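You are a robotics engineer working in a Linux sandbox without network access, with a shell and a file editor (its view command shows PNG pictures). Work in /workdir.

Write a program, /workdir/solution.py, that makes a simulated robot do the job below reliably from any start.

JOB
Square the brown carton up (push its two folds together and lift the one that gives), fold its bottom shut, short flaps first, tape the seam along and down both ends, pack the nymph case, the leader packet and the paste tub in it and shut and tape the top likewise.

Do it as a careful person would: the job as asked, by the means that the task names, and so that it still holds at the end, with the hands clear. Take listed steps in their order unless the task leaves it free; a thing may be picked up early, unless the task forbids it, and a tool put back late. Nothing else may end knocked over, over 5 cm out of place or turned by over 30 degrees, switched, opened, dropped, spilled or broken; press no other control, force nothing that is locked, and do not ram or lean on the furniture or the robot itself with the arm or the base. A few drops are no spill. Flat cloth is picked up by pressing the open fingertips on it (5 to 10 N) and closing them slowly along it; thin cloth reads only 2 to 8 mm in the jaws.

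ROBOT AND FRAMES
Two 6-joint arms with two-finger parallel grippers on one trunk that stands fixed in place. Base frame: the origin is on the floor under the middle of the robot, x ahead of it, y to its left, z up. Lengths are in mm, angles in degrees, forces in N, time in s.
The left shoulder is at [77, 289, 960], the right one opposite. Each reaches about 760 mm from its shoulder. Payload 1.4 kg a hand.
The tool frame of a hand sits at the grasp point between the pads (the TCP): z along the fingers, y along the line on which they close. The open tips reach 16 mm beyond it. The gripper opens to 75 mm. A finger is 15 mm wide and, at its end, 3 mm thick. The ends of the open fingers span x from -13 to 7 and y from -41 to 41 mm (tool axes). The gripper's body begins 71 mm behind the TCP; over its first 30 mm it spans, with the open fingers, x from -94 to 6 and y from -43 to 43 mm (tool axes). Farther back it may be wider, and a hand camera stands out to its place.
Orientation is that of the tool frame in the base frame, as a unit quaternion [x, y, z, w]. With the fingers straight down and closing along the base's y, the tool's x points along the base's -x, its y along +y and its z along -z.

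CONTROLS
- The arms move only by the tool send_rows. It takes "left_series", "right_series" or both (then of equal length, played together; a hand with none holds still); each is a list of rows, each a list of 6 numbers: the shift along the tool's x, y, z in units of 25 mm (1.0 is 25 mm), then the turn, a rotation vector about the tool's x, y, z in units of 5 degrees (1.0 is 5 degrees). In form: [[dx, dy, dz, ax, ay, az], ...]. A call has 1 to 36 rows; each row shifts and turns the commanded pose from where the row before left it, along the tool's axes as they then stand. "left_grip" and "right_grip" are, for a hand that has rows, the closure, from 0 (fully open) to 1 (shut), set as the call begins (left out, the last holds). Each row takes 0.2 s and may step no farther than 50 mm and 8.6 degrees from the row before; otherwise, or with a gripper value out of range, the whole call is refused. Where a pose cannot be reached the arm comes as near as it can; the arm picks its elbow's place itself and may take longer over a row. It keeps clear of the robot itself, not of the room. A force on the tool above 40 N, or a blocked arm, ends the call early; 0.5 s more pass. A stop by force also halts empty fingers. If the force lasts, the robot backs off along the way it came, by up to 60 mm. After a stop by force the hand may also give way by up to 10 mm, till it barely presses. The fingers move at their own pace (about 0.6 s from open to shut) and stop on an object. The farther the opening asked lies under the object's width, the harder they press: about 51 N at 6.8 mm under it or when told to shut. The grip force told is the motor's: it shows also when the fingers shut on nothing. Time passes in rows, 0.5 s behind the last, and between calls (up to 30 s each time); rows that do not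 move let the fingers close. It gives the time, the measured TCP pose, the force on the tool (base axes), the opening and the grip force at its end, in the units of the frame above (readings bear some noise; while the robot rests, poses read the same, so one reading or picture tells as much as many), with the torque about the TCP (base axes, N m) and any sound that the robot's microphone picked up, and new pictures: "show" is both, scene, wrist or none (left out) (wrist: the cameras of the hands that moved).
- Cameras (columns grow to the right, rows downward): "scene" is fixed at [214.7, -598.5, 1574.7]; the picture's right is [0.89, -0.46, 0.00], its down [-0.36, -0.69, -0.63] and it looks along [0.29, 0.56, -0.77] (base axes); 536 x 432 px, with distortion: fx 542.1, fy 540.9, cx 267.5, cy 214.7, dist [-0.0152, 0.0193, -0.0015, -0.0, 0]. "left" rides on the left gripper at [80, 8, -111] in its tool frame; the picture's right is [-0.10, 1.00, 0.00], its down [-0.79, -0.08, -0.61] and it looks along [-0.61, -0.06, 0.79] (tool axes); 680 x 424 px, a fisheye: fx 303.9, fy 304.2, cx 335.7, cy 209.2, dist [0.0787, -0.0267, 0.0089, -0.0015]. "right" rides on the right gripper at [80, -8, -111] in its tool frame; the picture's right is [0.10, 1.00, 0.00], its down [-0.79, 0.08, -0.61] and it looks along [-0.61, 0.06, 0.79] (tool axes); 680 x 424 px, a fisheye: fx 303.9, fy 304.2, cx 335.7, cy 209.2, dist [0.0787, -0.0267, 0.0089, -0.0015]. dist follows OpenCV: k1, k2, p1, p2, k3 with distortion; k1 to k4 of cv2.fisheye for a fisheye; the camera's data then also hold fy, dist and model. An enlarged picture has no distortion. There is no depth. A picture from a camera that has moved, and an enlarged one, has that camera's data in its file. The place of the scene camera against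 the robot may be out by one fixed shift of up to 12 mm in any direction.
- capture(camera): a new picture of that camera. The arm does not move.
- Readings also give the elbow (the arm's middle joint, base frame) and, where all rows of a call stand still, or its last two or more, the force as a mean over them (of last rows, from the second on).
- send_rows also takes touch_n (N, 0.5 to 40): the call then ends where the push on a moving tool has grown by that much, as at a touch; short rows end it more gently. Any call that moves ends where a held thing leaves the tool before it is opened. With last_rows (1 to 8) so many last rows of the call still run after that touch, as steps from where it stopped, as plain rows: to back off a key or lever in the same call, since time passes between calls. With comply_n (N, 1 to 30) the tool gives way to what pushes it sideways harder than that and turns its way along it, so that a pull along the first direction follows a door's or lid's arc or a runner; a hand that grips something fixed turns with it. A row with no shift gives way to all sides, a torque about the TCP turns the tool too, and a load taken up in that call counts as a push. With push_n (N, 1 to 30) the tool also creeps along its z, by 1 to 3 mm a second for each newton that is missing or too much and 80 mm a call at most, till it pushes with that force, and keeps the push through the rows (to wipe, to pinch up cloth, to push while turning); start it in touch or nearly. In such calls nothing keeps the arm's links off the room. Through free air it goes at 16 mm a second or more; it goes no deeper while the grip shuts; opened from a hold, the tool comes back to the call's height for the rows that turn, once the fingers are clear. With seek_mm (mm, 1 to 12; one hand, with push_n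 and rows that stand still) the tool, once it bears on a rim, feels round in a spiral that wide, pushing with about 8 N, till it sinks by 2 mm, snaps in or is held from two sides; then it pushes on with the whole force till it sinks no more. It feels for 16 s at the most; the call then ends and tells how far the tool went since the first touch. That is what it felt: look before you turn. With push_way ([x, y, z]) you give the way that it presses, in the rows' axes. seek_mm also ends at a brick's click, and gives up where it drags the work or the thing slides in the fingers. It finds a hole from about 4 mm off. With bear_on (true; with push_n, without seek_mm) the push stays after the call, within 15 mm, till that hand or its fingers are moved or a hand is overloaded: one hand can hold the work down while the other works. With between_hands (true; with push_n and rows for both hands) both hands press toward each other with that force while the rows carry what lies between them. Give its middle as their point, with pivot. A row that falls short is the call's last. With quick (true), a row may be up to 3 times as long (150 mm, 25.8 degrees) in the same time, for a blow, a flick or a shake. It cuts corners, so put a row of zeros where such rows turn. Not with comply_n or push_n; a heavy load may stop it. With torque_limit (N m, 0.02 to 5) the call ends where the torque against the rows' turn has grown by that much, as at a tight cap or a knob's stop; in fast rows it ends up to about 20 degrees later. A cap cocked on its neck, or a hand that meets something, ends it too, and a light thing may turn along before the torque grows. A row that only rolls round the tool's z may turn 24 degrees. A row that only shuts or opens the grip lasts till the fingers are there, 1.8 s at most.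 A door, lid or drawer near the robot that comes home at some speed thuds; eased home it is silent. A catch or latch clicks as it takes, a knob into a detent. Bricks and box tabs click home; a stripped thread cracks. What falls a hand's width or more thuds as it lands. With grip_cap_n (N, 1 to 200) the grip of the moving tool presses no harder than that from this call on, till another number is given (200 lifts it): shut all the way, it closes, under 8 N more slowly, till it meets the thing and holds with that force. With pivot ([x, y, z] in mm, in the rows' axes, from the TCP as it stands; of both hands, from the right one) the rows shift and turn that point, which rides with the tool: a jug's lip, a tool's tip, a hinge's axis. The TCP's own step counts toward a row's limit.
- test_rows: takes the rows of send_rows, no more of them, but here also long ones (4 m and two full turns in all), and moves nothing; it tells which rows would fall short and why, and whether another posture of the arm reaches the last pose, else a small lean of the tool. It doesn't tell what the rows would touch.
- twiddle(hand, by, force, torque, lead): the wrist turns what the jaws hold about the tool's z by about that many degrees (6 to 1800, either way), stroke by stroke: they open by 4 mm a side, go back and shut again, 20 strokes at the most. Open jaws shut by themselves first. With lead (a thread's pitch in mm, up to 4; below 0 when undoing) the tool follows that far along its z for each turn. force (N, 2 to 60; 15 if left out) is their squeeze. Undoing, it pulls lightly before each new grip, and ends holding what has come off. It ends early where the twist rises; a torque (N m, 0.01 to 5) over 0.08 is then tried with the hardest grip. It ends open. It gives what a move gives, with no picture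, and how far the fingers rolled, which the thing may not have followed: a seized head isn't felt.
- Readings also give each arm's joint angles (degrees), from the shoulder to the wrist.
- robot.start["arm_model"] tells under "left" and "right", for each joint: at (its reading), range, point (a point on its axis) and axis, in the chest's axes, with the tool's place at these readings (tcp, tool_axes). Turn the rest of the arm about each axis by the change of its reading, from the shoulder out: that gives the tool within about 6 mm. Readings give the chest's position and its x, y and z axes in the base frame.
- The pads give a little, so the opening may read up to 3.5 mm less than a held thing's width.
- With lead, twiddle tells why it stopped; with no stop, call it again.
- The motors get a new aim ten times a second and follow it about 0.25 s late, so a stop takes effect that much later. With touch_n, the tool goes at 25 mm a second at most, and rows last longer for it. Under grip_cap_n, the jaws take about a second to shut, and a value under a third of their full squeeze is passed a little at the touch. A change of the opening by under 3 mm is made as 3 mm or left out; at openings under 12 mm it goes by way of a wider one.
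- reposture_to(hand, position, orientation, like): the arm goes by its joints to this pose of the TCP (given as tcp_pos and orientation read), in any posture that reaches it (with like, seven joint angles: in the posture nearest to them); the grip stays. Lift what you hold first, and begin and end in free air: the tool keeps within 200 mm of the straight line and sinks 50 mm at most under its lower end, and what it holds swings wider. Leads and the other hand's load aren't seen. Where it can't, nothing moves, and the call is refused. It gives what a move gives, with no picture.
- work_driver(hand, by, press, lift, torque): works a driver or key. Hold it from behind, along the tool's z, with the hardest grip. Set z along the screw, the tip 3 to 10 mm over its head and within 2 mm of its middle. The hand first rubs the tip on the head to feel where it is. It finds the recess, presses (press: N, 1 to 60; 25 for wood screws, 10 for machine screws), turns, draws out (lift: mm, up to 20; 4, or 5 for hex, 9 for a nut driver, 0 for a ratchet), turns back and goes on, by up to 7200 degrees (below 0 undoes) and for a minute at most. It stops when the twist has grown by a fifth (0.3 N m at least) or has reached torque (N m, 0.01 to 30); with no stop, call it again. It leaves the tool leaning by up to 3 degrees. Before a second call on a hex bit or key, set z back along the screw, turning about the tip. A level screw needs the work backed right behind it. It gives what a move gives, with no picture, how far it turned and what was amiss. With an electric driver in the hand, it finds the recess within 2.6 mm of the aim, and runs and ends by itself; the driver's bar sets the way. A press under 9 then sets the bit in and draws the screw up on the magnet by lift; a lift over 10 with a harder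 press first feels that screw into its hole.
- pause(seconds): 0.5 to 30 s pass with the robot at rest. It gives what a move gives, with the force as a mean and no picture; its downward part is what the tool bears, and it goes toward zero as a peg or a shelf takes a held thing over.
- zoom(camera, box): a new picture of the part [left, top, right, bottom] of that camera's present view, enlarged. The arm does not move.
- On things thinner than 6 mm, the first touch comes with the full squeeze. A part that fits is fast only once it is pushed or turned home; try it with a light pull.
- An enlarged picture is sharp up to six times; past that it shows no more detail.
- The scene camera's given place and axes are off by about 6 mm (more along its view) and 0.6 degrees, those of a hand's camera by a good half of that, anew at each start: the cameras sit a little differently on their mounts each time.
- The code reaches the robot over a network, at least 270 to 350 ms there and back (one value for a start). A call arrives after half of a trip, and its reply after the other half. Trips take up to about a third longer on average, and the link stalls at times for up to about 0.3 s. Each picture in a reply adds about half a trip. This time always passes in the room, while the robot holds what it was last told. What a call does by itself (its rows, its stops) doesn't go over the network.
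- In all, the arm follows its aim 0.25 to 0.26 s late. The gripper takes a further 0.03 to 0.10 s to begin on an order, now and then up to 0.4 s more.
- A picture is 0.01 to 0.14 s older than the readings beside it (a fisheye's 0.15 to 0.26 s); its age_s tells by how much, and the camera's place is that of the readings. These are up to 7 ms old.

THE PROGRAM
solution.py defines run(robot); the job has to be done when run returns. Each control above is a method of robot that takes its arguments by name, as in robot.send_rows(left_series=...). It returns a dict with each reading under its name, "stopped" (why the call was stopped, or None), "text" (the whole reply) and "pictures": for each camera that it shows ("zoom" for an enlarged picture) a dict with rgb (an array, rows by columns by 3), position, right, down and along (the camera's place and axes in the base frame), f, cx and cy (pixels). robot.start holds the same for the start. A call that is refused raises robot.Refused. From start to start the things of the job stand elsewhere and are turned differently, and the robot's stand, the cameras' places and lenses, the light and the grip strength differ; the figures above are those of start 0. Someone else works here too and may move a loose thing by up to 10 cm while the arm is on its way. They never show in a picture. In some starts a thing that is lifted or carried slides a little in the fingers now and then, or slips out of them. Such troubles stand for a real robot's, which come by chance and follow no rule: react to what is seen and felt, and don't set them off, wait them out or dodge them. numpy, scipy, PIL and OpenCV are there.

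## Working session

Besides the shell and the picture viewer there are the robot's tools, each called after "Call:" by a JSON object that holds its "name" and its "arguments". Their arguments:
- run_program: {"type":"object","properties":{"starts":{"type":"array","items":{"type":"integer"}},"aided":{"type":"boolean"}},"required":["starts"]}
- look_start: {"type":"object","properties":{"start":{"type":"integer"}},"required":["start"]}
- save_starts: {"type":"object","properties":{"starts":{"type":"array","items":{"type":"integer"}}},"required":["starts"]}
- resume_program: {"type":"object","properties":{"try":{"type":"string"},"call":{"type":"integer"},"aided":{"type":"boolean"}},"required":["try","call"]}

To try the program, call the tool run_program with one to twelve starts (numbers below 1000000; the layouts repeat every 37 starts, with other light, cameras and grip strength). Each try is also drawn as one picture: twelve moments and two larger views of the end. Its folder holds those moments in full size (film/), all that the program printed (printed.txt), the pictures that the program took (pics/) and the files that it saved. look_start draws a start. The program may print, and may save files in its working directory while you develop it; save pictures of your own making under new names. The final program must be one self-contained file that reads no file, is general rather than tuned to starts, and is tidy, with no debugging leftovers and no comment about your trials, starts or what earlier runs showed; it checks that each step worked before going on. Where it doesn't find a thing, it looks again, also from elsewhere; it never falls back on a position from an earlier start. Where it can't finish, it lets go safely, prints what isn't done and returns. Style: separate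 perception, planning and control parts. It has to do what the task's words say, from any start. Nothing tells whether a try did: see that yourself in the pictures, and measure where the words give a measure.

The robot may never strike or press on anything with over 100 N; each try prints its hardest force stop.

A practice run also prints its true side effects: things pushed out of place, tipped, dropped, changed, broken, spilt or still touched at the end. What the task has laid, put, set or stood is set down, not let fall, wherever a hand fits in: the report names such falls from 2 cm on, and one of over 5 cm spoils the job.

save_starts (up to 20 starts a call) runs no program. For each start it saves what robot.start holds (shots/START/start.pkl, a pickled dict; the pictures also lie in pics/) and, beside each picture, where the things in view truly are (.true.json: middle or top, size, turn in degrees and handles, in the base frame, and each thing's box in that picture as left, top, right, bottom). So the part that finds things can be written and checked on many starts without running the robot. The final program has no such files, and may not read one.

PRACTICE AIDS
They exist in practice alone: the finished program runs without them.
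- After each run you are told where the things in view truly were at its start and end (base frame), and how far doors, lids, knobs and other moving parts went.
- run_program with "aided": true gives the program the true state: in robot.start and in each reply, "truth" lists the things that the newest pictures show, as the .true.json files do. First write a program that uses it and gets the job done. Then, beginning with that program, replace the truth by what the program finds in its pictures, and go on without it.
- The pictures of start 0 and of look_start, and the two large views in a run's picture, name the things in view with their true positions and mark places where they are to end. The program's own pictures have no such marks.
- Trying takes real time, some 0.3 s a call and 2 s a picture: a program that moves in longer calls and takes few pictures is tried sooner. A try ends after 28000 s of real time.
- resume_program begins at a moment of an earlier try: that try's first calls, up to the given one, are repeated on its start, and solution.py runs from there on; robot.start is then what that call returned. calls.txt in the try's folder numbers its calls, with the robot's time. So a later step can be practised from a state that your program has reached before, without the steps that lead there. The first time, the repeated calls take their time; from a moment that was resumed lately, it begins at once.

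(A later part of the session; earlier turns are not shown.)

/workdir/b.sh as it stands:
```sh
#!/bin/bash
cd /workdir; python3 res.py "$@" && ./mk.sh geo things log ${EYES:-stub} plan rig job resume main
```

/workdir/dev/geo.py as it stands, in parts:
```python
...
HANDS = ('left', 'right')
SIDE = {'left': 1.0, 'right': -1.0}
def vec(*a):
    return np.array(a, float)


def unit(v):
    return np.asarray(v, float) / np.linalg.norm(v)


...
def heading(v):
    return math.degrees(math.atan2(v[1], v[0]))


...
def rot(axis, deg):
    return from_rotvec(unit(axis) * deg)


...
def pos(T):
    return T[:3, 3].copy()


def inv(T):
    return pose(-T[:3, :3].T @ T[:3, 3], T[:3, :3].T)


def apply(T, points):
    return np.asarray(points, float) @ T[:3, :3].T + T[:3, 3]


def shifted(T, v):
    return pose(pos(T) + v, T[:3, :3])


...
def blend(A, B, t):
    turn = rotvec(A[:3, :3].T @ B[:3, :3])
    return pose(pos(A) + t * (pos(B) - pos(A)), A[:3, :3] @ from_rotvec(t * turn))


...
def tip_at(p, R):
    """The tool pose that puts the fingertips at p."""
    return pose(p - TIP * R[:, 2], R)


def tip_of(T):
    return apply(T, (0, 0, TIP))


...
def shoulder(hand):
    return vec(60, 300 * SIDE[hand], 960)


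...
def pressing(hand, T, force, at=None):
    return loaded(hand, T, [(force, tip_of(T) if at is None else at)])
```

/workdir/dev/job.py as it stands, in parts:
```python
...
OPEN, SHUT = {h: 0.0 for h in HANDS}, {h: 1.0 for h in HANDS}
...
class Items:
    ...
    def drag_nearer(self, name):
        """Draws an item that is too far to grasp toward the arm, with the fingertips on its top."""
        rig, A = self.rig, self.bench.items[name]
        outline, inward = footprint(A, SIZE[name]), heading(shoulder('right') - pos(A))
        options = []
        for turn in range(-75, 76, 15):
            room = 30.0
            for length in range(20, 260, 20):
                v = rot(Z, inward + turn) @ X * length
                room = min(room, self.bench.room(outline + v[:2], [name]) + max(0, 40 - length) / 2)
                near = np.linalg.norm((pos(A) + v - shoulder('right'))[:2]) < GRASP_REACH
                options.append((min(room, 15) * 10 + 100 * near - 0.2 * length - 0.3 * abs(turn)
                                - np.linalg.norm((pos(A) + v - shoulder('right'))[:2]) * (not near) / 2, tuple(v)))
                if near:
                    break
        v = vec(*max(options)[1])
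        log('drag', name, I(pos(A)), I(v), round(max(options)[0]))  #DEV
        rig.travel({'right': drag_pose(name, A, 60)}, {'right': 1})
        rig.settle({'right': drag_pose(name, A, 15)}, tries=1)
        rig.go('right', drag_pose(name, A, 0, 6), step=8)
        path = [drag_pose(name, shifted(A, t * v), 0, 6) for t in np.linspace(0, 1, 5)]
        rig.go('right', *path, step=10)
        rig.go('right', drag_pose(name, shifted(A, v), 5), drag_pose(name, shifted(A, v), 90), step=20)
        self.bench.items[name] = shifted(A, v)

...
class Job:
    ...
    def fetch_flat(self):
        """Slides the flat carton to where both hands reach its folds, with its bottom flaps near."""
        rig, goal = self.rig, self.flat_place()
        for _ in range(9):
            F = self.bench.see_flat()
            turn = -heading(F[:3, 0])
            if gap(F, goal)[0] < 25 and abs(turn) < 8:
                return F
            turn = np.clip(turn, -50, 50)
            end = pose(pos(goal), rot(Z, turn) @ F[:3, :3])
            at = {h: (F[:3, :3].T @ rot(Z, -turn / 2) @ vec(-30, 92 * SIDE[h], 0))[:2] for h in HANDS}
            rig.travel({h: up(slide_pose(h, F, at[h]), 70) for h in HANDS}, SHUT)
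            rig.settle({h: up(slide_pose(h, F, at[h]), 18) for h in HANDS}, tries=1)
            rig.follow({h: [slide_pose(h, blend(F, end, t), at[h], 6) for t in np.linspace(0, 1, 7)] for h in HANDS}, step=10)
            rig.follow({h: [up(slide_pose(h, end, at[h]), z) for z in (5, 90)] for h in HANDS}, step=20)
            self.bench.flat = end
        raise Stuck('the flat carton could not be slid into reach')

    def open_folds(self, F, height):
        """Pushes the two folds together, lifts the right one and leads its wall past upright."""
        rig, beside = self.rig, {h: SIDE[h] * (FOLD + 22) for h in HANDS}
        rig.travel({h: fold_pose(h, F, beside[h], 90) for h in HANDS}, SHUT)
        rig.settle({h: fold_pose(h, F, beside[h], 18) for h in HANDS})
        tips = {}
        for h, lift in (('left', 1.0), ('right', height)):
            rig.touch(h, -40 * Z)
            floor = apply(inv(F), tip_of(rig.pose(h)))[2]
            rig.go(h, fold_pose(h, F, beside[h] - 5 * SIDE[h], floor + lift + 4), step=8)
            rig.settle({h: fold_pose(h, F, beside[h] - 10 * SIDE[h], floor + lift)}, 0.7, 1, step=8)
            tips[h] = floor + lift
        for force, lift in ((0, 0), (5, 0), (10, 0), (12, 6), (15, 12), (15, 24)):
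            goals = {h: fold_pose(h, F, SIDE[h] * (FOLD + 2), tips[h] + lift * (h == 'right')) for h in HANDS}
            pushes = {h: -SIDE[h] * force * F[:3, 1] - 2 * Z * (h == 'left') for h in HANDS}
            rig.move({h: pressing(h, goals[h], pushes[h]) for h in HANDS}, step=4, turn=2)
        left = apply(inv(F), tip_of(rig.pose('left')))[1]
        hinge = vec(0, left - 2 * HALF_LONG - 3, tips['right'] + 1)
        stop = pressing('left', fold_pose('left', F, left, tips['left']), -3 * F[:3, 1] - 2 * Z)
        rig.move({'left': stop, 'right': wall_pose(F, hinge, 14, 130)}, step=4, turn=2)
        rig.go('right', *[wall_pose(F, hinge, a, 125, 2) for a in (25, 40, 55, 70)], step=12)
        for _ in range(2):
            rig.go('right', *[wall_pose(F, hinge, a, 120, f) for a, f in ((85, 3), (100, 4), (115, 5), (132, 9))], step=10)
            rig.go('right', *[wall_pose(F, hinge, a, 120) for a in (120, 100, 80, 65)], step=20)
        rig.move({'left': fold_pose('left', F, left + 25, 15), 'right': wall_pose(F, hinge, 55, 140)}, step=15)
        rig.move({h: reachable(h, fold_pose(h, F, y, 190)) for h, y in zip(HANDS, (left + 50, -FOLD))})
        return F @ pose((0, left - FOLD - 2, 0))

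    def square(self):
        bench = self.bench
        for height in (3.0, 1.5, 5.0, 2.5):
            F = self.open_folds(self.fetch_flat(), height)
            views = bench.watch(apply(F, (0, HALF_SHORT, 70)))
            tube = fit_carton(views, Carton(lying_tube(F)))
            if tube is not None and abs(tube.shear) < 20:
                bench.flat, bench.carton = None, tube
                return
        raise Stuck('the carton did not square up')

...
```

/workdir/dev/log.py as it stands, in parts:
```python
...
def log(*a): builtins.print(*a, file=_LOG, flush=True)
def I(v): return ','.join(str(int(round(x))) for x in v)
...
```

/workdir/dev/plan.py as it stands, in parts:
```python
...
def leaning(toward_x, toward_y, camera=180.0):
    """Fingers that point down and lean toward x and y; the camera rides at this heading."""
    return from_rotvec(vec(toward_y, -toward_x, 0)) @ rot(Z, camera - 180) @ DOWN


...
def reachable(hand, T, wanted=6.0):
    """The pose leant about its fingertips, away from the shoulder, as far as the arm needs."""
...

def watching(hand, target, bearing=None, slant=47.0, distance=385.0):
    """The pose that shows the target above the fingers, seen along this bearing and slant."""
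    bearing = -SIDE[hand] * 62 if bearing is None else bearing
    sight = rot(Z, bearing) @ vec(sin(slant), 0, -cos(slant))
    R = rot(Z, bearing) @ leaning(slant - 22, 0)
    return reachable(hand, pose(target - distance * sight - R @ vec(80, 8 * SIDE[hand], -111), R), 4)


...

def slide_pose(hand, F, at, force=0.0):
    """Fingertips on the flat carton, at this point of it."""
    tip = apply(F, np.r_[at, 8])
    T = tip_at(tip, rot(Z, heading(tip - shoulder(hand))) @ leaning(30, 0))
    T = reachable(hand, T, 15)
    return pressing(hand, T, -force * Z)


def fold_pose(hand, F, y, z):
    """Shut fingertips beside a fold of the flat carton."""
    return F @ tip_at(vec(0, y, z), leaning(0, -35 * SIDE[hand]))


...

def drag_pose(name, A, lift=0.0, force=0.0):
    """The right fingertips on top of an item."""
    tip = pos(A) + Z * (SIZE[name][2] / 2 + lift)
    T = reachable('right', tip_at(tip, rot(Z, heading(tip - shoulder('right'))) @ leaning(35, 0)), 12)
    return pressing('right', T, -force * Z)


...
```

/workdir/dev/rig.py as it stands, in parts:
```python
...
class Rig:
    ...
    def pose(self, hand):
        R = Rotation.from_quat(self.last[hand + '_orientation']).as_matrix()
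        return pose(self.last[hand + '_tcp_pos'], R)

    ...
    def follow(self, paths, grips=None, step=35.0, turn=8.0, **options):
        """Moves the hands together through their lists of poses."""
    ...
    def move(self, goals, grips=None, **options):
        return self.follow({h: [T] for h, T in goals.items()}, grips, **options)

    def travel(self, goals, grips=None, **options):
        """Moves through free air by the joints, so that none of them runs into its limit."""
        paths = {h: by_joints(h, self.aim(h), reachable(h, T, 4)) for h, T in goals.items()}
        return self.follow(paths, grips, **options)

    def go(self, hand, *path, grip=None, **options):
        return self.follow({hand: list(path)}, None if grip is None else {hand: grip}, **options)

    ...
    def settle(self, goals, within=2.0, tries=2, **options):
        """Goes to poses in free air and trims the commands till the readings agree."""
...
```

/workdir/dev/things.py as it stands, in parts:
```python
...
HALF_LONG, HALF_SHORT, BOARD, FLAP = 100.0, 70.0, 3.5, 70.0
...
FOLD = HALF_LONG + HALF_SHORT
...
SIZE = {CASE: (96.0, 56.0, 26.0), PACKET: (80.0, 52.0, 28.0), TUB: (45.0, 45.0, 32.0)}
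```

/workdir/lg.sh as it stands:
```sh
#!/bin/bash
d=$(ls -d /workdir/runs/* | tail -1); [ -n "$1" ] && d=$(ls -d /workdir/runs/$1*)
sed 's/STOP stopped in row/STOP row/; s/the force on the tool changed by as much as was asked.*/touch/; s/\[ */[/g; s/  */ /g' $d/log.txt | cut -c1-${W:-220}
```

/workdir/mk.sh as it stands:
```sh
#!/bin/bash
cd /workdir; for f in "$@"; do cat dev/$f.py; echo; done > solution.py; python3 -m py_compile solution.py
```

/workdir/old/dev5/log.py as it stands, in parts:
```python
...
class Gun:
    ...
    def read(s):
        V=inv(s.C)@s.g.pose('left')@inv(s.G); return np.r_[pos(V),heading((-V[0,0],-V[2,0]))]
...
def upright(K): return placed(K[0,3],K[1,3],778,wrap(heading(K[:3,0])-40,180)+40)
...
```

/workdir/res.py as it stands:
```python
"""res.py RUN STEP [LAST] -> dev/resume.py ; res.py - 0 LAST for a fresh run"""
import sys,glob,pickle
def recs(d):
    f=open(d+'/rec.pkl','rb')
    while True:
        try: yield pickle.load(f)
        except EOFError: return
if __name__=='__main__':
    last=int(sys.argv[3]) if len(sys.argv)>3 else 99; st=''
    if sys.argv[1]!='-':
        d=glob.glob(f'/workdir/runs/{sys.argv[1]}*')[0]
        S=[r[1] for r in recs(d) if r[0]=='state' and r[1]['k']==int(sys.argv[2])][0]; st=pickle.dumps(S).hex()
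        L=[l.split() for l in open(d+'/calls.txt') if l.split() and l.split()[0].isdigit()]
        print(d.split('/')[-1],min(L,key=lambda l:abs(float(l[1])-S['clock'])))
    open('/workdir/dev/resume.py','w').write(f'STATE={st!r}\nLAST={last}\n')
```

Call:
{"name": "run_program", "arguments": {"starts": [10], "aided": true}}

```text
start 10: the program ran to its end; ended at 428 s after 233 calls; force stops 0; side effects: none; picture: runs/057_start10/film.png
truly, at the start (base frame, mm): nymph case middle [603.0, -208.0, 743.0], turned 153.0 degrees; brown carton inside top [395.0, 180.0, 803.0], turned -90.0 degrees; leader packet middle [381.0, -120.0, 744.0], turned 108.0 degrees; paste tub middle [294.0, -128.0, 746.0], turned -130.0 degrees; brown carton left bottom flap middle [358.0, 210.0, 738.0], turned to 0.0 degrees (shut 90.0, open 0.0); brown carton front bottom flap middle [354.0, 180.0, 732.0], turned to 0.0 degrees (shut 90.0, open 0.0); brown carton left wall middle [435.0, 210.0, 738.0], turned to 2.0 degrees (shut 90.0, open 0.0); brown carton back bottom flap middle [354.0, 40.0, 741.0], turned to 0.0 degrees (shut 90.0, open 0.0); brown carton back wall middle [435.0, 40.0, 741.0], turned to 178.0 degrees (shut 90.0, open 0.0); brown carton left top flap middle [512.0, 210.0, 738.0], turned to 0.0 degrees (shut 90.0, open 0.0); brown carton front top flap middle [516.0, 180.0, 732.0], turned to 0.0 degrees (shut 90.0, open 0.0); red tape gun middle [454.0, 415.0, 759.0], turned 0.0 degrees; brown carton back top flap middle [516.0, 40.0, 741.0], turned to 0.0 degrees (shut 90.0, open 0.0); scrap tray middle [460.0, -355.0, 741.0], turned -87.0 degrees; carton leaflet middle [699.0, 110.0, 863.0], turned -90.0 degrees
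truly, at the end (base frame, mm): brown carton middle [428.0, 187.0, 732.0], turned -91.0 degrees; nymph case middle [362.0, -377.0, 743.0], turned 89.0 degrees; brown carton inside top [389.0, 188.0, 803.0], turned -91.0 degrees; leader packet middle [477.0, -218.0, 744.0], turned 85.0 degrees; paste tub middle [362.0, -240.0, 746.0], turned -153.0 degrees; brown carton back bottom flap middle [346.0, 48.0, 741.0], turned to 0.0 degrees (shut 90.0, open 0.0); brown carton right bottom flap middle [349.0, 18.0, 734.0], turned to 0.3 degrees (shut 90.0, open 0.0); brown carton back wall middle [427.0, 47.0, 741.0], turned to 178.0 degrees (shut 90.0, open 0.0); brown carton right wall middle [427.0, 17.0, 734.0], turned to 2.0 degrees (shut 90.0, open 0.0); brown carton left bottom flap middle [351.0, 218.0, 738.0], turned to 0.0 degrees (shut 90.0, open 0.0); brown carton left wall middle [429.0, 217.0, 738.0], turned to 2.0 degrees (shut 90.0, open 0.0); brown carton front bottom flap middle [347.0, 188.0, 732.0], turned to 0.3 degrees (shut 90.0, open 0.0); brown carton back top flap middle [508.0, 47.0, 741.0], turned to 0.0 degrees (shut 90.0, open 0.0); brown carton right top flap middle [504.0, 16.0, 734.0], turned to 0.0 degrees (shut 90.0, open 0.0); red tape gun middle [454.0, 412.0, 759.0], turned 0.0 degrees; brown carton left top flap middle [506.0, 217.0, 738.0], turned to 0.0 degrees (shut 90.0, open 0.0)
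truly, parts that move: brown carton left bottom flap turns from 90 (shut) to 0 (open) degrees: 0 at the start, 0 to 0 on the way, 0 at the end; brown carton front bottom flap turns from 90 (shut) to 0 (open) degrees: 0 at the start, 0 to 0.3 on the way, 0.3 at the end; brown carton left wall turns from 90 (shut) to 0 (open) degrees: 2 at the start, 2 to 2 on the way, 2 at the end; brown carton back bottom flap turns from 90 (shut) to 0 (open) degrees: 0 at the start, 0 to 0 on the way, 0 at the end; brown carton back wall turns from 90 (shut) to 0 (open) degrees: 178 at the start, 178 to 178 on the way, 178 at the end; brown carton left top flap turns from 90 (shut) to 0 (open) degrees: 0 at the start, 0 to 0 on the way, 0 at the end; brown carton front top flap turns from 90 (shut) to 0 (open) degrees: 0 at the start, 0 to 0 on the way, -0 at the end; brown carton back top flap turns from 90 (shut) to 0 (open) degrees: 0 at the start, 0 to 0 on the way, 0 at the end
failed square the carton up
```

```bash
cd /workdir; W=200 ./lg.sh | awk '/== 1/{p=1} p' | head -60; W=200 ./lg.sh | tail -8
```

```text
== 1 square the carton up
#129 watch l 348,251,926 d-4,1,0 r0,1,1 F2,0,0 w75 m39 r 353,-31,924 d1,-1,-2 r-1,-1,1 F-2,-2,-1 w75 m48 
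 > find_flat 435,110,730 yaw0
#132 fetch_flat l 394,205,821 d-3,0,-1 r0,1,-1 F0,0,3 w0 m43 r 402,10,822 d3,-2,0 r0,-1,0 F1,0,1 w0 m73 
#133 fetch_flat l 389,206,769 d-9,1,-1 r0,2,-1 F0,0,1 w0 m40 r 401,8,769 d2,-4,-1 r-1,0,0 F0,-1,1 w0 m70 
#135 fetch_flat l 400,203,771 d3,-1,1 r0,-1,0 F-1,0,0 w0 m40 r 403,13,770 d4,1,1 r0,-1,0 F-1,-2,1 w0 m70 
#138 fetch_flat l 392,202,752 d22,13,7 r4,-5,2 F2,6,9 w0 m37 r 398,7,761 d25,24,18 r5,-6,0 F-2,0,17 w0 m62 
#140 fetch_flat l 394,183,843 d11,-1,1 r0,-3,0 F1,0,-2 w0 m43 r 390,0,840 d6,7,-2 r1,-2,0 F0,-1,-2 w0 m67 
#142 watch l 348,230,926 d11,0,0 r0,-2,2 F-1,0,-2 w75 m43 r 345,-42,924 d8,7,-2 r1,-1,-1 F0,1,-1 w75 m50 
 > find_flat 435,105,730 yaw-2
#148 open_folds l 450,307,833 d9,1,0 r1,-2,0 F-3,-1,1 w0 m24 r 429,-96,831 d2,0,-2 r0,-1,0 F-2,0,0 w0 m54 
#149 open_folds l 446,306,764 d4,0,2 r0,-1,0 F0,0,1 w0 m35 r 429,-95,761 d1,1,-1 r0,-1,0 F0,1,1 w0 m54 
#150 open_folds l 445,307,760 d3,1,-1 r0,-1,0 F0,-1,0 w0 m35 
#151 open_folds l 444,305,760 d3,-1,-1 r0,-1,0 F0,-1,0 w0 m34 r 431,-95,760 d4,1,-1 r0,-1,0 F-3,0,0 w0 m54 
#153 open_folds l 442,304,751 d0,-2,-2 r0,0,0 F-2,-1,0 w0 m35 touch 
#154 open_folds l 440,300,752 d-2,-1,-4 r0,1,0 F3,1,-2 w0 m35 
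#155 open_folds l 440,295,750 d-1,-1,-3 r0,0,-1 F2,2,0 w0 m36 
#156 open_folds l 440,295,750 d-1,-1,-2 r0,0,0 F3,1,-1 w0 m37 
#158 open_folds r 428,-94,742 d1,2,-1 r1,0,0 F2,0,0 w0 m54 touch 
#159 open_folds r 431,-91,745 d3,0,-4 r1,-1,0 F0,0,-2 w0 m54 
#160 open_folds r 430,-86,745 d3,0,0 r1,-1,0 F-3,-2,2 w0 m54 
#162 open_folds r 430,-85,744 d2,1,-1 r0,-1,0 F0,0,1 w0 m55 
#163 open_folds l 438,287,747 d-4,-2,-3 r-1,0,0 F2,1,-2 w0 m39 r 428,-75,745 d0,1,0 r0,0,0 F-2,-2,2 w0 m55 
#165 open_folds l 438,277,751 d-1,1,-4 r0,0,-1 F-1,1,-1 w0 m38 r 431,-67,749 d0,-2,-3 r-1,0,0 F1,-1,0 w0 m52 
#166 open_folds l 438,267,758 d0,2,-4 r1,-1,-1 F-3,-1,0 w0 m37 r 433,-56,757 d1,-1,-3 r-1,0,0 F-1,0,1 w0 m49 
#168 open_folds l 437,262,762 d1,2,-4 r1,-1,0 F0,1,0 w0 m37 r 432,-52,764 d-1,-2,-6 r-1,0,0 F3,1,-2 w0 m48 
#170 open_folds l 434,255,766 d-1,1,-4 r1,0,-1 F0,0,-1 w0 m36 r 432,-46,774 d-1,-1,-7 r-1,0,-1 F2,2,-2 w0 m47 
#171 open_folds l 434,254,766 d-2,1,-4 r1,0,-1 F-1,0,0 w0 m36 r 435,-44,786 d2,0,-6 r-1,-1,0 F2,1,-1 w0 m47 
#175 open_folds l 435,245,750 d-5,-3,-2 r-1,0,0 F3,1,-1 w0 m44 r 429,-93,771 d1,3,-2 r0,0,-1 F1,1,-1 w0 m54 
#178 open_folds r 432,-8,865 d1,2,-1 r0,-1,0 F-1,0,0 w0 m51 
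#182 open_folds r 437,118,834 d1,2,-1 r0,0,0 F-4,-2,0 w0 m39 
#185 open_folds r 429,-23,848 d-1,0,-5 r-1,1,-1 F3,1,-1 w0 m51 
#189 open_folds r 437,119,835 d0,3,1 r0,0,0 F-1,1,0 w0 m39 
#192 open_folds r 429,-23,848 d-1,1,-5 r-1,1,-1 F3,2,-1 w0 m51 
#194 open_folds l 443,274,758 d3,-4,0 r-1,-1,1 F-3,-1,2 w0 m39 r 432,-50,854 d3,2,-5 r-1,0,-1 F4,1,0 w0 m50 
#196 open_folds l 445,301,928 d4,-1,-5 r0,-1,1 F0,-1,-1 w0 m9 r 430,-70,928 d1,4,-5 r0,0,-1 F0,1,-1 w0 m34 
#200 watch l 352,279,994 d-1,-2,-2 r-1,1,1 F1,0,2 w75 m21 r 351,8,991 d-1,6,-4 r1,1,-1 F3,2,2 w75 m30 
 > fit_carton None
#204 watch l 348,244,925 d-3,-1,-1 r-1,1,-1 F-1,0,1 w75 m40 r 348,-33,921 d-3,1,-5 r-1,1,-1 F2,3,0 w75 m47 
 > find_flat 435,111,730 yaw-2
#207 fetch_flat l 391,205,819 d-8,0,-3 r0,1,-2 F0,0,0 w0 m43 r 394,14,819 d-3,0,-3 r-1,1,1 F0,0,1 w0 m72 
#208 fetch_flat l 389,206,766 d-9,1,-3 r0,2,-1 F0,-1,1 w0 m40 r 395,14,766 d-2,-1,-4 r-1,1,0 F0,1,0 w0 m71 
#209 fetch_flat l 402,205,770 d3,-1,0 r0,-1,0 F-1,0,2 w0 m41 r 398,15,766 d0,1,-4 r0,0,0 F2,2,-1 w0 m70 
#212 fetch_flat l 392,181,755 d24,-8,10 r-2,-6,1 F2,0,6 w0 m37 r 394,9,759 d20,27,16 r7,-5,1 F1,4,10 w0 m62 
#214 fetch_flat l 393,181,843 d12,-3,1 r-1,-2,1 F0,0,-1 w0 m44 r 392,-1,842 d6,7,0 r1,-1,0 F0,0,-2 w0 m68 
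#217 watch l 350,228,926 d14,-1,0 r0,-2,2 F0,-1,-1 w75 m42 r 341,-44,924 d4,6,-2 r1,-1,-2 F0,0,-1 w75 m48 
 > find_flat 432,107,730 yaw-2
#222 open_folds l 448,308,833 d10,0,0 r1,-3,0 F-3,0,0 w0 m24 r 424,-94,833 d0,0,0 r0,-1,0 F-3,-1,0 w0 m53 
#224 open_folds l 443,306,766 d4,-2,5 r0,-1,0 F-1,0,2 w0 m35 r 425,-94,766 d0,0,5 r0,0,0 F0,1,0 w0 m54 
#225 open_folds l 443,308,761 d4,0,0 r0,-1,0 F0,0,1 w0 m35 r 426,-93,760 d2,1,-1 r0,-1,0 F-3,0,1 w0 m54 
#226 open_folds l 442,307,759 d3,-1,-2 r0,-1,0 F1,0,1 w0 m34 r 427,-93,761 d2,1,-1 r0,-1,0 F-3,0,0 w0 m54 
#228 open_folds l 438,307,751 d0,-1,-2 r-1,0,0 F-2,-2,1 w0 m35 touch 
#229 open_folds l 438,303,752 d-1,0,-4 r-1,0,0 F4,2,-2 w0 m36 
#230 open_folds l 437,300,751 d-1,2,-1 r0,0,0 F3,3,4 w0 m37 
#231 open_folds l 438,298,750 d0,0,-2 r0,0,0 F2,3,2 w0 m38 
#233 open_folds r 424,-92,742 d0,2,-1 r1,0,0 F3,0,0 w0 m54 touch 
#234 open_folds r 424,-88,745 d-1,1,-3 r0,0,0 F0,-1,-1 w0 m54 
#235 open_folds r 425,-84,745 d0,1,1 r0,0,0 F-3,0,1 w0 m54 
#236 open_folds r 424,-84,742 d0,0,-1 r0,0,0 F0,-1,0 w0 m54 
#238 open_folds l 437,289,747 d-1,-1,-2 r0,0,0 F2,1,-1 w0 m40 r 425,-74,743 d-1,0,-1 r0,0,0 F-1,-1,1 w0 m54 
!! Traceback (most recent call last):
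 File "solution.py", line 1288, in run
 try: step()
 ~~~~^^
 File "solution.py", line 1132, in square
 raise Stuck('the carton did not square up')
<run_path>.Stuck: the carton did not square up
```

```bash
cd /workdir; W=150 ./lg.sh | awk '/== 1/{exit} 1' | grep -v "^#.* watch\|overview" | head -80; cat dev/sq.py
```

```text
== 0 make room for the carton
 > find_flat 435,110,730 yaw0
 > find_gun 596,364,759 yaw0
 > find_item nymph case 603,-208,743 yaw153
 > find_item leader packet 381,-120,744 yaw108
 > find_item paste tub 294,-128,746 yaw-130
 > Ground None
 > find_item paste tub 294,-128,746 yaw-130
#16 pick r 291,-129,823 d-3,-1,1 r0,1,1 F-1,-2,-1 w75 m45 
#17 pick r 291,-129,810 d-3,-1,2 r0,1,1 F0,0,2 w75 m49 
#18 pick r 295,-128,806 d1,0,-1 r0,0,0 F0,0,1 w75 m50 
 > find_item paste tub 294,-128,746 yaw-130
#20 pick r 293,-128,784 d-1,0,0 r0,0,0 F0,0,2 w75 m54 
#22 pick r 295,-128,763 d1,0,1 r0,0,0 F0,0,2 w75 m57 
#24 pick r 295,-128,760 d1,0,-2 r0,0,0 F0,0,1 w45 m57 
#26 pick r 298,-126,802 d4,2,-5 r1,-1,0 F-1,0,-1 w45 m50 
aside paste tub 294,-128,746 yaw-130 355,-240,746 yaw-154
#29 set_aside r 359,-241,806 d4,-1,-1 r0,-1,-1 F-2,0,0 w45 m49 
#30 set_aside r 353,-242,777 d-2,-2,0 r0,0,-1 F0,0,0 w45 m55 
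#31 set_aside r 358,-240,776 d3,0,-1 r0,-1,0 F-3,-1,0 w45 m55 
#33 set_aside r 359,-239,759 d4,1,0 r0,0,0 F-1,0,3 w45 m58 
#34 set_aside r 358,-239,757 d3,1,-2 r0,-1,0 F1,1,0 w75 m58 
#35 set_aside r 364,-238,802 d9,2,-5 r0,-2,0 F0,1,-1 w75 m49 
#37 set_aside r 362,-238,850 d7,2,-7 r0,-2,0 F-1,0,-2 w75 m38 
 > find_item paste tub 362,-240,746 yaw-153
 > find_item leader packet 381,-120,744 yaw108
#45 pick r 381,-116,816 d0,4,-2 r1,0,0 F-2,-1,0 w75 m43 
#46 pick r 383,-117,802 d2,3,-1 r0,0,0 F0,-1,0 w75 m45 
#47 pick r 381,-119,799 d0,1,-4 r0,0,0 F2,2,-1 w75 m45 
 > find_item leader packet 381,-120,744 yaw108
#49 pick r 380,-120,780 d-1,0,0 r0,0,0 F0,0,1 w75 m45 
#50 pick r 382,-119,759 d1,1,1 r0,0,0 F0,-1,2 w75 m45 
#53 pick r 384,-119,758 d3,1,0 r0,-1,0 F0,0,2 w51 m45 
#54 pick r 385,-119,798 d4,1,-4 r1,-1,0 F0,0,-2 w51 m45 
aside leader packet 381,-120,744 yaw108 475,-220,744 yaw86
#58 set_aside r 480,-219,803 d6,1,0 r0,-1,1 F-3,0,0 w51 m37 
#59 set_aside r 474,-222,773 d-1,-2,0 r0,0,1 F0,-1,0 w51 m42 
#60 set_aside r 480,-220,772 d4,0,-1 r0,-1,1 F-3,-1,0 w51 m42 
#62 set_aside r 478,-220,757 d3,0,2 r0,-1,0 F-1,0,3 w51 m45 
#63 set_aside r 478,-220,755 d3,0,0 r0,0,0 F-3,-1,0 w75 m45 
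#64 set_aside r 481,-219,799 d6,1,-4 r1,-1,0 F0,0,0 w75 m37 
#66 set_aside r 483,-218,848 d8,2,-5 r1,-1,0 F1,0,-1 w75 m28 
 > find_item leader packet 477,-218,744 yaw85
 > find_item nymph case 603,-208,743 yaw153
drag nymph case 603,-208,743 -114,81,0 146
#74 drag_nearer r 592,-209,827 d-2,1,-2 r0,1,2 F0,0,1 w0 m70 
#75 drag_nearer r 594,-209,784 d0,0,-1 r0,0,0 F0,0,1 w0 m68 
#77 drag_nearer r 596,-207,771 d19,5,16 r1,-4,0 F-5,0,17 w0 m66 
#82 drag_nearer r 497,-130,774 d32,7,16 r2,-8,-1 F3,0,8 w0 m61 
#84 drag_nearer r 487,-128,858 d6,2,-1 r1,-2,0 F0,0,-2 w0 m67 
 > find_item nymph case 502,-129,743 yaw164
 > find_item nymph case 502,-129,743 yaw164
#94 pick r 506,-126,816 d4,3,0 r1,-1,1 F-4,-1,0 w75 m17 
#95 pick r 503,-126,803 d1,3,2 r1,0,1 F0,-1,1 w75 m20 
#96 pick r 506,-128,800 d4,1,-1 r1,-1,0 F-2,-1,2 w75 m19 
 > find_item nymph case 502,-129,743 yaw164
#98 pick r 502,-128,778 d0,1,0 r0,0,0 F-1,0,2 w75 m23 
#100 pick r 504,-130,757 d2,-1,1 r0,0,0 F0,0,1 w75 m25 
#102 pick r 506,-130,755 d4,-1,-1 r0,0,0 F1,0,0 w56 m25 
#103 pick r 506,-131,794 d4,-2,-7 r0,-1,0 F0,0,-3 w56 m19 
aside nymph case 502,-129,743 yaw164 355,-380,743 yaw90
#109 set_aside r 352,-381,798 d-2,-1,-3 r0,1,0 F1,0,-2 w56 m50 
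#110 set_aside r 352,-380,770 d-2,0,-1 r0,1,0 F0,0,0 w56 m50 
#111 set_aside r 357,-382,768 d2,-2,-2 r-1,0,0 F0,0,-1 w56 m50 
#112 set_aside r 358,-382,753 d3,-2,0 r-1,0,0 F-1,0,1 w56 m50 
#114 set_aside r 359,-381,753 d4,-1,0 r0,-1,0 F-3,0,1 w75 m50 
#115 set_aside r 363,-382,797 d8,-2,-4 r-1,-2,0 F0,0,-1 w75 m50 
#116 set_aside r 365,-382,848 d10,-2,-3 r-1,-2,0 F0,0,-1 w75 m42 
 > find_item nymph case 362,-377,743 yaw89
def square_exp(g, c, upto=(20,40,65,90), zr=3):
    RR={'left':rot(X,-35)@DOWN,'right':rot(X,35)@DOWN}
    def at(h,tip): return tip-16*RR[h][:,2],RR[h]
    def tipof(h): p,R=g.pose(h); return p+16*R[:,2]
    g.quiet=True
    g.both({'left':at('left',c+vec(0,110,100)),'right':at('right',c+vec(0,-300,100))},{'left':1,'right':1})
    g.both({'left':at('left',c+vec(0,110,25)),'right':at('right',c+vec(0,-300,20))})
    zt={}
    for h in SIDE:
        g.touch(h,g.cmd[h][0]-vec(0,0,40),3); zt[h]=tipof(h)[2]
    g.go('left',*at('left',vec(c[0],c[1]+60,zt['left']+1)),step=8)
    g.go('right',*at('right',vec(c[0],c[1]-295,zt['right']+zr+3)),step=8)
    g.go('right',g.cmd['right'][0]+vec(0,3,zt['right']+zr-tipof('right')[2]),step=8)
    g.touch('right',g.cmd['right'][0]+vec(0,40,0),3)
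    tip={h:tipof(h) for h in SIDE}; print(zt,tip)
    for k,(F,lift) in enumerate([(5,0),(10,0),(12,6),(15,12),(15,24)]):
        want={h:at(h,tip[h]+vec(0,0,lift if h=='right' else 0)) for h in SIDE}
        r=g.both({h:pressing(h,*want[h],vec(0,-SIDE[h]*F,-2 if h=='left' else 0),16*RR[h][:,2]) for h in SIDE},step=4,turn=2)
        print(F,lift,tipof('left'),tipof('right'),g.force('left'),g.force('right'))
    g.quiet=False
    g.snap()
    B=vec(c[0],tip['right'][1]+143,zt['right']+1)
    def arc(a,rad): return B+vec(0,-rad*math.cos(math.radians(a)),rad*math.sin(math.radians(a)))
    g.both({'left':pressing('left',*at('left',tip['left']),vec(0,-3,-2)),'right':at('right',arc(12,130))},step=4,turn=2)
    prev=12
    for a in upto:
        g.play({'right':[at('right',arc(b,130)) for b in np.linspace(prev,a,6)[1:]]}); prev=a
        g.snap(a)
    return arc,at
```

```bash
cd /workdir; python3 - <<'E'
s=open('dev/plan.py').read()
s=s.replace('''def slide_pose(hand, F, at, force=0.0):
    """Fingertips on the flat carton, at this point of it."""
    tip = apply(F, np.r_[at, 8])
    T = tip_at(tip, rot(Z, heading(tip - shoulder(hand))) @ leaning(30, 0))
    T = reachable(hand, T, 15)
    return pressing(hand, T, -force * Z)
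''','''def slide_pose(hand, F, at):
    """Fingertips on the flat carton, at this point of it."""
    tip = apply(F, np.r_[at, 9])
    return reachable(hand, tip_at(tip, rot(Z, heading(tip - shoulder(hand))) @ leaning(30, 0)), 15)
''')
s=s.replace('''def drag_pose(name, A, lift=0.0, force=0.0):
    """The right fingertips on top of an item."""
    tip = pos(A) + Z * (SIZE[name][2] / 2 + lift)
    T = reachable('right', tip_at(tip, rot(Z, heading(tip - shoulder('right'))) @ leaning(35, 0)), 12)
    return pressing('right', T, -force * Z)
''','''def drag_pose(name, A, lift=0.0):
    """The right fingertips on top of an item."""
    tip = pos(A) + Z * (SIZE[name][2] / 2 + lift)
    return reachable('right', tip_at(tip, rot(Z, heading(tip - shoulder('right'))) @ leaning(35, 0)), 12)
''')
s=s.replace('''def watching(hand''','''def dragging(hand, path, force=5.0):
    """Commands that press the fingertips down along a path and overcome the friction of what they drag."""
    ways = [np.zeros(3)] + [unit(tip_of(B) - tip_of(A) + 1e-6) for A, B in zip(path, path[1:])]
    return [pressing(hand, T, force * (0.55 * way - Z)) for T, way in zip(path, ways)]


def watching(hand''')
open('dev/plan.py','w').write(s)
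s=open('dev/job.py').read()
s=s.replace('''        rig.go('right', drag_pose(name, A, 0, 6), step=8)
        path = [drag_pose(name, shifted(A, t * v), 0, 6) for t in np.linspace(0, 1, 5)]
        rig.go('right', *path, step=10)
''','''        path = [drag_pose(name, shifted(A, t * v)) for t in np.linspace(0, 1, 5)]
        rig.go('right', *dragging('right', path), step=10)
''')
s=s.replace('''            rig.follow({h: [slide_pose(h, blend(F, end, t), at[h], 6) for t in np.linspace(0, 1, 7)] for h in HANDS}, step=10)
''','''            way = [blend(F, end, t) for t in np.linspace(0, 1, 7)]
            rig.follow({h: dragging(h, [slide_pose(h, P, at[h]) for P in way]) for h in HANDS}, step=10)
''')
a=s.index("    def open_folds(self"); b=s.index("        left = apply(inv(F), tip_of(rig.pose('left')))[1]")
s=s[:a]+'''    def open_folds(self, F, depth):
        """Pushes the two folds together, lifts the right one and leads its wall past upright."""
        rig = self.rig

        def beside(clear, z):
            return {h: fold_pose(h, F, SIDE[h] * (FOLD + clear), z) for h in HANDS}

        def tip(hand):
            return apply(inv(F), tip_of(rig.pose(hand)))

        rig.travel(beside(22, 90), SHUT)
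        rig.settle(beside(22, 18), tries=1)
        rig.move(beside(22, -depth), step=6)
        rig.move(beside(-10, -depth), step=6)
        tips = {h: tip(h) for h in HANDS}
        for force, lift in ((5, 0), (10, 0), (12, 6), (15, 12), (15, 24)):
            goals = {h: fold_pose(h, F, tips[h][1], tips[h][2] + lift * (h == 'right')) for h in HANDS}
            pushes = {h: -SIDE[h] * force * F[:3, 1] - (3 if h == 'left' else 1) * Z for h in HANDS}
            rig.move({h: pressing(h, goals[h], pushes[h]) for h in HANDS}, step=4, turn=2)
        log('folds', I(tips['left']), I(tips['right']), I(tip('left')), I(tip('right')))  #DEV
'''+s[b:]
s=s.replace("""        left = apply(inv(F), tip_of(rig.pose('left')))[1]
        hinge = vec(0, left - 2 * HALF_LONG - 3, tips['right'] + 1)
        stop = pressing('left', fold_pose('left', F, left, tips['left']), -3 * F[:3, 1] - 2 * Z)""",
"""        left = (tip('left')[1] + tip('right')[1]) / 2 + FOLD
        hinge = vec(0, left - 2 * HALF_LONG - 3, tips['right'][2] + 3)
        stop = pressing('left', fold_pose('left', F, left + 2, tips['left'][2]), -3 * F[:3, 1] - 3 * Z)""")
s=s.replace("for height in (3.0, 1.5, 5.0, 2.5):\n            F = self.open_folds(self.fetch_flat(), height)","for depth in (6, 10, 3, 8):\n            F = self.open_folds(self.fetch_flat(), depth)")
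open('dev/job.py','w').write(s)
E
./b.sh 057 1 99
```

```text
057_start10 ['73', '123.7', 's', 'pause']
```

Call:
{"name": "resume_program", "arguments": {"try": "057_start10", "call": 73, "aided": true}}

```text
start 10: the program ran to its end; ended at 387 s after 129 calls; force stops 3, the hardest at 40 N; side effects: none; picture: runs/058_start10/film.png
truly, at the start (base frame, mm): nymph case middle [603.0, -208.0, 743.0], turned 153.0 degrees; brown carton inside top [395.0, 180.0, 803.0], turned -90.0 degrees; leader packet middle [381.0, -120.0, 744.0], turned 108.0 degrees; paste tub middle [294.0, -128.0, 746.0], turned -130.0 degrees; brown carton left bottom flap middle [358.0, 210.0, 738.0], turned to 0.0 degrees (shut 90.0, open 0.0); brown carton front bottom flap middle [354.0, 180.0, 732.0], turned to 0.0 degrees (shut 90.0, open 0.0); brown carton left wall middle [435.0, 210.0, 738.0], turned to 2.0 degrees (shut 90.0, open 0.0); brown carton back bottom flap middle [354.0, 40.0, 741.0], turned to 0.0 degrees (shut 90.0, open 0.0); brown carton back wall middle [435.0, 40.0, 741.0], turned to 178.0 degrees (shut 90.0, open 0.0); brown carton left top flap middle [512.0, 210.0, 738.0], turned to 0.0 degrees (shut 90.0, open 0.0); brown carton front top flap middle [516.0, 180.0, 732.0], turned to 0.0 degrees (shut 90.0, open 0.0); red tape gun middle [454.0, 415.0, 759.0], turned 0.0 degrees; brown carton back top flap middle [516.0, 40.0, 741.0], turned to 0.0 degrees (shut 90.0, open 0.0); scrap tray middle [460.0, -355.0, 741.0], turned -87.0 degrees; carton leaflet middle [699.0, 110.0, 863.0], turned -90.0 degrees
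truly, at the end (base frame, mm): brown carton middle [432.0, 185.0, 732.0], turned -92.0 degrees; nymph case middle [362.0, -377.0, 743.0], turned 89.0 degrees; brown carton inside top [393.0, 187.0, 803.0], turned -92.0 degrees; leader packet middle [477.0, -218.0, 744.0], turned 85.0 degrees; paste tub middle [362.0, -240.0, 746.0], turned -153.0 degrees; brown carton back bottom flap middle [346.0, 48.0, 741.0], turned to 0.0 degrees (shut 90.0, open 0.0); brown carton right bottom flap middle [349.0, 18.0, 734.0], turned to 0.2 degrees (shut 90.0, open 0.0); brown carton back wall middle [427.0, 46.0, 741.0], turned to 178.0 degrees (shut 90.0, open 0.0); brown carton right wall middle [426.0, 15.0, 734.0], turned to 2.0 degrees (shut 90.0, open 0.0); brown carton left bottom flap middle [356.0, 218.0, 738.0], turned to 0.0 degrees (shut 90.0, open 0.0); red tape gun middle [450.0, 380.0, 759.0], turned 17.0 degrees; brown carton left wall middle [433.0, 216.0, 738.0], turned to 2.0 degrees (shut 90.0, open 0.0); brown carton back top flap middle [509.0, 43.0, 741.0], turned to 0.0 degrees (shut 90.0, open 0.0); brown carton front bottom flap middle [351.0, 188.0, 732.0], turned to 0.2 degrees (shut 90.0, open 0.0); brown carton right top flap middle [504.0, 13.0, 734.0], turned to 0.0 degrees (shut 90.0, open 0.0); brown carton left top flap middle [511.0, 213.0, 738.0], turned to 0.0 degrees (shut 90.0, open 0.0)
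truly, parts that move: brown carton left bottom flap turns from 90 (shut) to 0 (open) degrees: 0 at the start, 0 to 0 on the way, 0 at the end; brown carton front bottom flap turns from 90 (shut) to 0 (open) degrees: 0 at the start, 0 to 0.3 on the way, 0.2 at the end; brown carton left wall turns from 90 (shut) to 0 (open) degrees: 2 at the start, 2 to 2 on the way, 2 at the end; brown carton back bottom flap turns from 90 (shut) to 0 (open) degrees: 0 at the start, 0 to 0 on the way, 0 at the end; brown carton back wall turns from 90 (shut) to 0 (open) degrees: 178 at the start, 178 to 178 on the way, 178 at the end; brown carton left top flap turns from 90 (shut) to 0 (open) degrees: 0 at the start, 0 to 0 on the way, 0 at the end; brown carton front top flap turns from 90 (shut) to 0 (open) degrees: 0 at the start, 0 to 0.1 on the way, 0.1 at the end; brown carton back top flap turns from 90 (shut) to 0 (open) degrees: 0 at the start, 0 to 0 on the way, 0 at the end
failed square the carton up
```

```bash
cd /workdir; W=200 ./lg.sh | head -75 | cut -c1-190
```

```text
== 1 square the carton up
#130 watch l 348,250,926 d-4,1,1 r1,1,1 F0,0,1 w75 m39 r 354,-31,924 d2,-1,-1 r0,-1,1 F0,0,1 w75 m48 
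 > find_flat 435,110,730 yaw0
#133 fetch_flat l 392,205,822 d-6,1,-1 r0,1,-2 F1,0,1 w0 m43 r 402,10,823 d2,-3,0 r-1,0,0 F0,0,1 w0 m73 
#135 fetch_flat l 388,206,771 d-9,1,0 r0,2,-1 F0,0,2 w0 m40 r 401,8,770 d2,-4,-1 r-1,0,0 F0,0,2 w0 m70 
#136 fetch_flat l 400,204,771 d3,0,0 r0,-1,0 F0,0,0 w0 m40 r 402,13,769 d3,1,-2 r0,-1,0 F0,0,0 w0 m70 
#139 fetch_flat l 391,198,752 d26,15,6 r4,-6,3 F2,8,9 w0 m37 r 397,6,760 d32,32,20 r8,-7,0 F0,1,15 w0 m61 
#141 fetch_flat l 394,183,843 d11,-2,0 r0,-3,1 F0,0,-1 w0 m43 r 390,-1,841 d6,7,-2 r2,-2,0 F1,0,-1 w0 m67 
#144 watch l 345,229,925 d8,0,-1 r0,-2,1 F-1,-1,-2 w75 m43 r 343,-44,924 d6,5,-1 r1,-1,-1 F0,0,-2 w75 m50 
 > find_flat 435,104,730 yaw-2
#149 open_folds l 450,306,833 d8,1,0 r0,-3,0 F-4,-1,1 w0 m24 r 430,-96,833 d2,1,-1 r0,-1,0 F-2,0,1 w0 m54 
#150 open_folds l 445,306,764 d4,1,3 r0,-1,0 F0,0,0 w0 m36 r 428,-96,761 d1,1,0 r0,0,0 F-1,0,2 w0 m54 
#151 open_folds l 446,305,761 d4,0,0 r0,-1,0 F0,1,1 w0 m35 
#153 open_folds l 444,303,748 d3,-2,11 r-1,-1,0 F-3,3,20 w0 m38 r 428,-94,740 d1,3,3 r1,0,0 F-3,-3,6 w0 m54 
#155 open_folds l 443,278,749 d5,-2,-2 r0,-1,0 F-2,-1,1 w0 m38 r 430,-82,743 d3,3,-1 r1,-1,0 F-1,0,1 w0 m54 !STOP row 6 (right hand): the force on the tool passed its limit at 40 N (the read
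#157 open_folds l 439,269,748 d-1,-1,-3 r-1,0,0 F3,2,1 w0 m41 r 431,-75,743 d1,-4,-5 r-1,-1,0 F0,-2,1 w0 m52 
#158 open_folds l 440,259,752 d2,1,-6 r1,-1,0 F-2,-1,0 w0 m40 r 433,-63,749 d1,-2,-7 r-1,-1,0 F0,0,0 w0 m49 
#160 open_folds l 439,254,755 d2,1,-6 r1,-1,0 F2,0,-1 w0 m40 r 435,-58,756 d2,-1,-9 r-1,-2,0 F0,0,-1 w0 m48 
#162 open_folds l 437,248,759 d2,1,-6 r1,-1,0 F1,0,-2 w0 m39 r 435,-52,767 d2,-1,-9 r-1,-2,0 F0,-1,-1 w0 m47 
#163 open_folds l 437,247,760 d2,1,-6 r1,-1,0 F0,1,0 w0 m39 r 436,-51,780 d3,0,-8 r0,-1,0 F0,-1,-2 w0 m47 
folds 2,164,7 3,-176,0 -2,132,18 7,-144,38
#166 open_folds l 442,270,748 d1,-6,0 r-2,1,1 F0,-1,1 w0 m41 r 430,-68,769 d2,3,-5 r1,-1,0 F0,1,-2 w0 m55 
#169 open_folds r 434,20,864 d1,5,-3 r1,-2,1 F-4,-1,1 w0 m53 
#173 open_folds r 438,144,831 d1,3,-3 r1,-2,1 F-5,-3,1 w0 m27 
#176 open_folds r 432,3,844 d1,1,-9 r-1,0,-1 F3,1,-1 w0 m54 
#180 open_folds r 439,144,830 d2,3,-4 r1,-2,1 F-4,-3,1 w0 m27 
#183 open_folds r 430,1,846 d-1,0,-7 r-1,0,-1 F3,2,0 w0 m54 
#185 open_folds l 448,301,755 d6,-1,-3 r0,-1,1 F-3,-2,3 w0 m36 r 434,-25,852 d5,3,-7 r0,-1,-1 F4,1,-1 w0 m53 
#187 open_folds l 449,328,924 d8,1,-9 r1,-1,1 F1,1,-1 w0 m10 r 434,-70,926 d5,5,-7 r0,-1,-1 F1,1,-2 w0 m37 
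#191 watch l 355,303,993 d1,-2,-3 r-1,0,1 F3,0,2 w75 m20 r 355,33,988 d1,6,-7 r1,0,-1 F1,1,0 w75 m31 
 > fit_carton None
#195 watch l 352,241,924 d0,-2,-2 r0,0,-1 F3,0,1 w75 m41 r 351,-35,919 d0,0,-6 r-1,0,-1 F2,2,0 w75 m49 
 > find_flat 436,116,730 yaw-2
#198 fetch_flat l 397,210,818 d-3,0,-4 r0,1,-2 F-1,0,2 w0 m43 r 397,19,817 d-1,0,-6 r0,0,1 F-1,-2,2 w0 m74 
#199 fetch_flat l 395,213,767 d-4,2,-4 r0,1,0 F0,0,1 w0 m40 r 397,18,768 d-1,-1,-3 r-1,0,1 F0,0,1 w0 m71 
#200 fetch_flat l 402,209,769 d2,-1,-2 r0,-1,0 F0,1,-2 w0 m40 r 400,19,768 d2,0,-3 r0,-1,0 F2,1,-1 w0 m71 
#203 fetch_flat l 388,174,755 d24,-7,9 r-2,-6,1 F4,1,3 w0 m37 r 395,8,758 d26,36,18 r9,-6,1 F2,5,10 w0 m61 
#206 fetch_flat l 390,179,843 d9,-5,0 r-1,-3,0 F0,0,-2 w0 m43 r 390,-1,840 d5,7,-3 r1,-2,0 F0,0,-1 w0 m67 
#208 watch l 349,227,926 d12,-2,0 r0,-2,2 F0,0,-2 w75 m43 r 343,-44,923 d7,5,-2 r1,-1,-1 F0,1,-2 w75 m50 
 > find_flat 430,105,730 yaw-1
#213 open_folds l 442,307,834 d9,1,1 r1,-3,-1 F-4,-1,0 w0 m27 r 429,-96,832 d3,0,-2 r0,-2,0 F-2,-1,1 w0 m53 
#215 open_folds l 437,306,765 d4,-1,3 r0,-1,0 F1,0,0 w0 m38 r 427,-96,761 d0,0,0 r0,-1,0 F0,0,2 w0 m53 
#216 open_folds l 436,306,759 d3,0,-2 r0,-1,0 F-2,-1,0 w0 m38 
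#218 open_folds l 435,301,749 d2,-5,16 r-3,0,1 F-5,4,29 w0 m42 r 426,-93,740 d0,3,7 r2,0,0 F-3,-5,10 w0 m53 
#220 open_folds l 444,285,749 d5,-3,-2 r-1,-1,1 F-2,0,4 w0 m43 r 426,-83,742 d4,4,2 r2,-1,-1 F2,-1,3 w0 m53 !STOP row 6 (right hand): the force on the tool passed its limit at 40 N (the read
#222 open_folds l 442,278,748 d10,2,-2 r0,-3,0 F-1,4,10 w0 m43 r 430,-74,743 d2,0,-4 r0,-1,0 F3,1,-1 w0 m51 
#223 open_folds l 439,268,753 d9,4,-5 r1,-3,0 F0,3,5 w0 m42 r 432,-64,750 d2,-1,-6 r0,-1,0 F1,0,-2 w0 m49 
#225 open_folds l 438,263,755 d9,3,-5 r1,-3,0 F0,4,8 w0 m42 r 432,-58,759 d2,1,-5 r0,-1,0 F3,0,-1 w0 m48 
#226 open_folds l 434,255,760 d6,2,-5 r1,-2,0 F1,0,2 w0 m41 r 432,-52,769 d1,1,-6 r0,-1,-1 F2,0,-2 w0 m46 
#228 open_folds l 433,255,760 d5,1,-5 r1,-2,0 F1,2,4 w0 m41 r 436,-51,783 d5,2,-4 r0,-2,-1 F0,0,-1 w0 m46 
folds 12,170,6 0,-179,-1 1,139,19 9,-145,41
#230 open_folds l 432,266,755 d0,-14,7 r-4,1,1 F2,-4,8 w0 m43 r 432,-62,771 d5,5,-2 r2,-1,-1 F-1,0,-1 w0 m54 
#234 open_folds r 432,24,866 d3,6,0 r2,-2,0 F-3,-2,0 w0 m54 
#238 open_folds r 436,150,832 d4,5,-1 r2,-2,0 F-3,-3,0 w0 m28 
#241 open_folds r 430,7,847 d2,2,-5 r0,0,-1 F4,1,-1 w0 m54 
#245 open_folds r 436,150,832 d4,5,-1 r2,-2,0 F-4,-3,0 w0 m28 
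#248 open_folds r 430,9,847 d2,3,-5 r0,0,-1 F3,2,-1 w0 m54 
#249 open_folds l 439,301,756 d6,-6,-3 r-1,-1,1 F-3,-2,1 w0 m38 r 434,-19,854 d6,5,-4 r1,-2,-1 F4,1,-1 w0 m53 
#251 open_folds l 441,326,925 d8,-5,-8 r0,-1,1 F0,1,-1 w0 m8 r 434,-68,930 d8,6,-3 r1,-2,-1 F0,0,-2 w0 m36 
#256 watch l 351,304,993 d3,-6,-2 r-1,1,1 F2,0,1 w75 m20 r 350,39,993 d2,8,-3 r2,-1,-1 F1,2,1 w75 m31 
 > fit_carton None
#259 watch l 347,240,923 d0,-4,-3 r0,1,-1 F2,0,0 w75 m42 r 347,-31,923 d0,3,-3 r0,-1,-1 F2,3,1 w75 m50 
 > find_flat 430,113,730 yaw-1
#263 fetch_flat l 392,206,818 d-1,-2,-4 r0,1,-1 F0,0,1 w0 m42 r 396,19,822 d2,3,-1 r1,-1,0 F0,0,1 w0 m72 
#264 fetch_flat l 385,208,764 d-8,0,-7 r1,2,0 F1,0,1 w0 m38 r 393,15,768 d-1,0,-2 r0,0,0 F0,0,1 w0 m69 
#265 fetch_flat l 396,207,768 d3,0,-3 r0,-1,0 F1,0,-1 w0 m39 r 398,20,772 d5,4,1 r1,-1,0 F-1,0,1 w0 m70 
#268 fetch_flat l 387,197,752 d20,16,5 r5,-5,2 F0,6,9 w0 m37 r 394,6,761 d25,34,20 r8,-5,1 F0,2,13 w0 m62 
#270 fetch_flat l 396,181,843 d14,-3,0 r0,-3,0 F0,0,-2 w0 m43 r 392,0,842 d7,8,0 r2,-2,0 F0,0,-1 w0 m68 
#273 watch l 350,227,926 d14,-2,0 r0,-2,2 F1,0,-1 w75 m43 r 343,-42,926 d6,7,0 r1,-2,-1 F0,1,-1 w75 m49 
 > find_flat 430,99,730 yaw-2
#278 open_folds l 447,300,834 d10,0,0 r0,-3,0 F-2,-1,0 w0 m26 r 427,-100,834 d5,2,1 r0,-2,0 F-2,0,1 w0 m53 
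#280 open_folds l 441,299,765 d5,-1,4 r0,-1,0 F-1,0,0 w0 m37 r 425,-101,765 d2,1,4 r0,0,0 F-1,0,1 w0 m53 
#281 open_folds l 440,299,762 d3,-1,1 r0,-1,0 F0,0,1 w0 m37 r 426,-101,761 d3,1,0 r0,-1,0 F0,0,0 w0 m53 
#282 open_folds l 440,296,751 d3,-5,11 r-2,0,0 F-2,0,18 w0 m40 r 424,-100,741 d1,3,1 r1,0,0 F-2,-1,4 w0 m53 
#284 open_folds l 440,270,748 d4,2,8 r0,0,1 F1,7,21 w0 m45 r 426,-74,741 d3,-3,1 r0,0,0 F0,-10,12 w0 m54 
```

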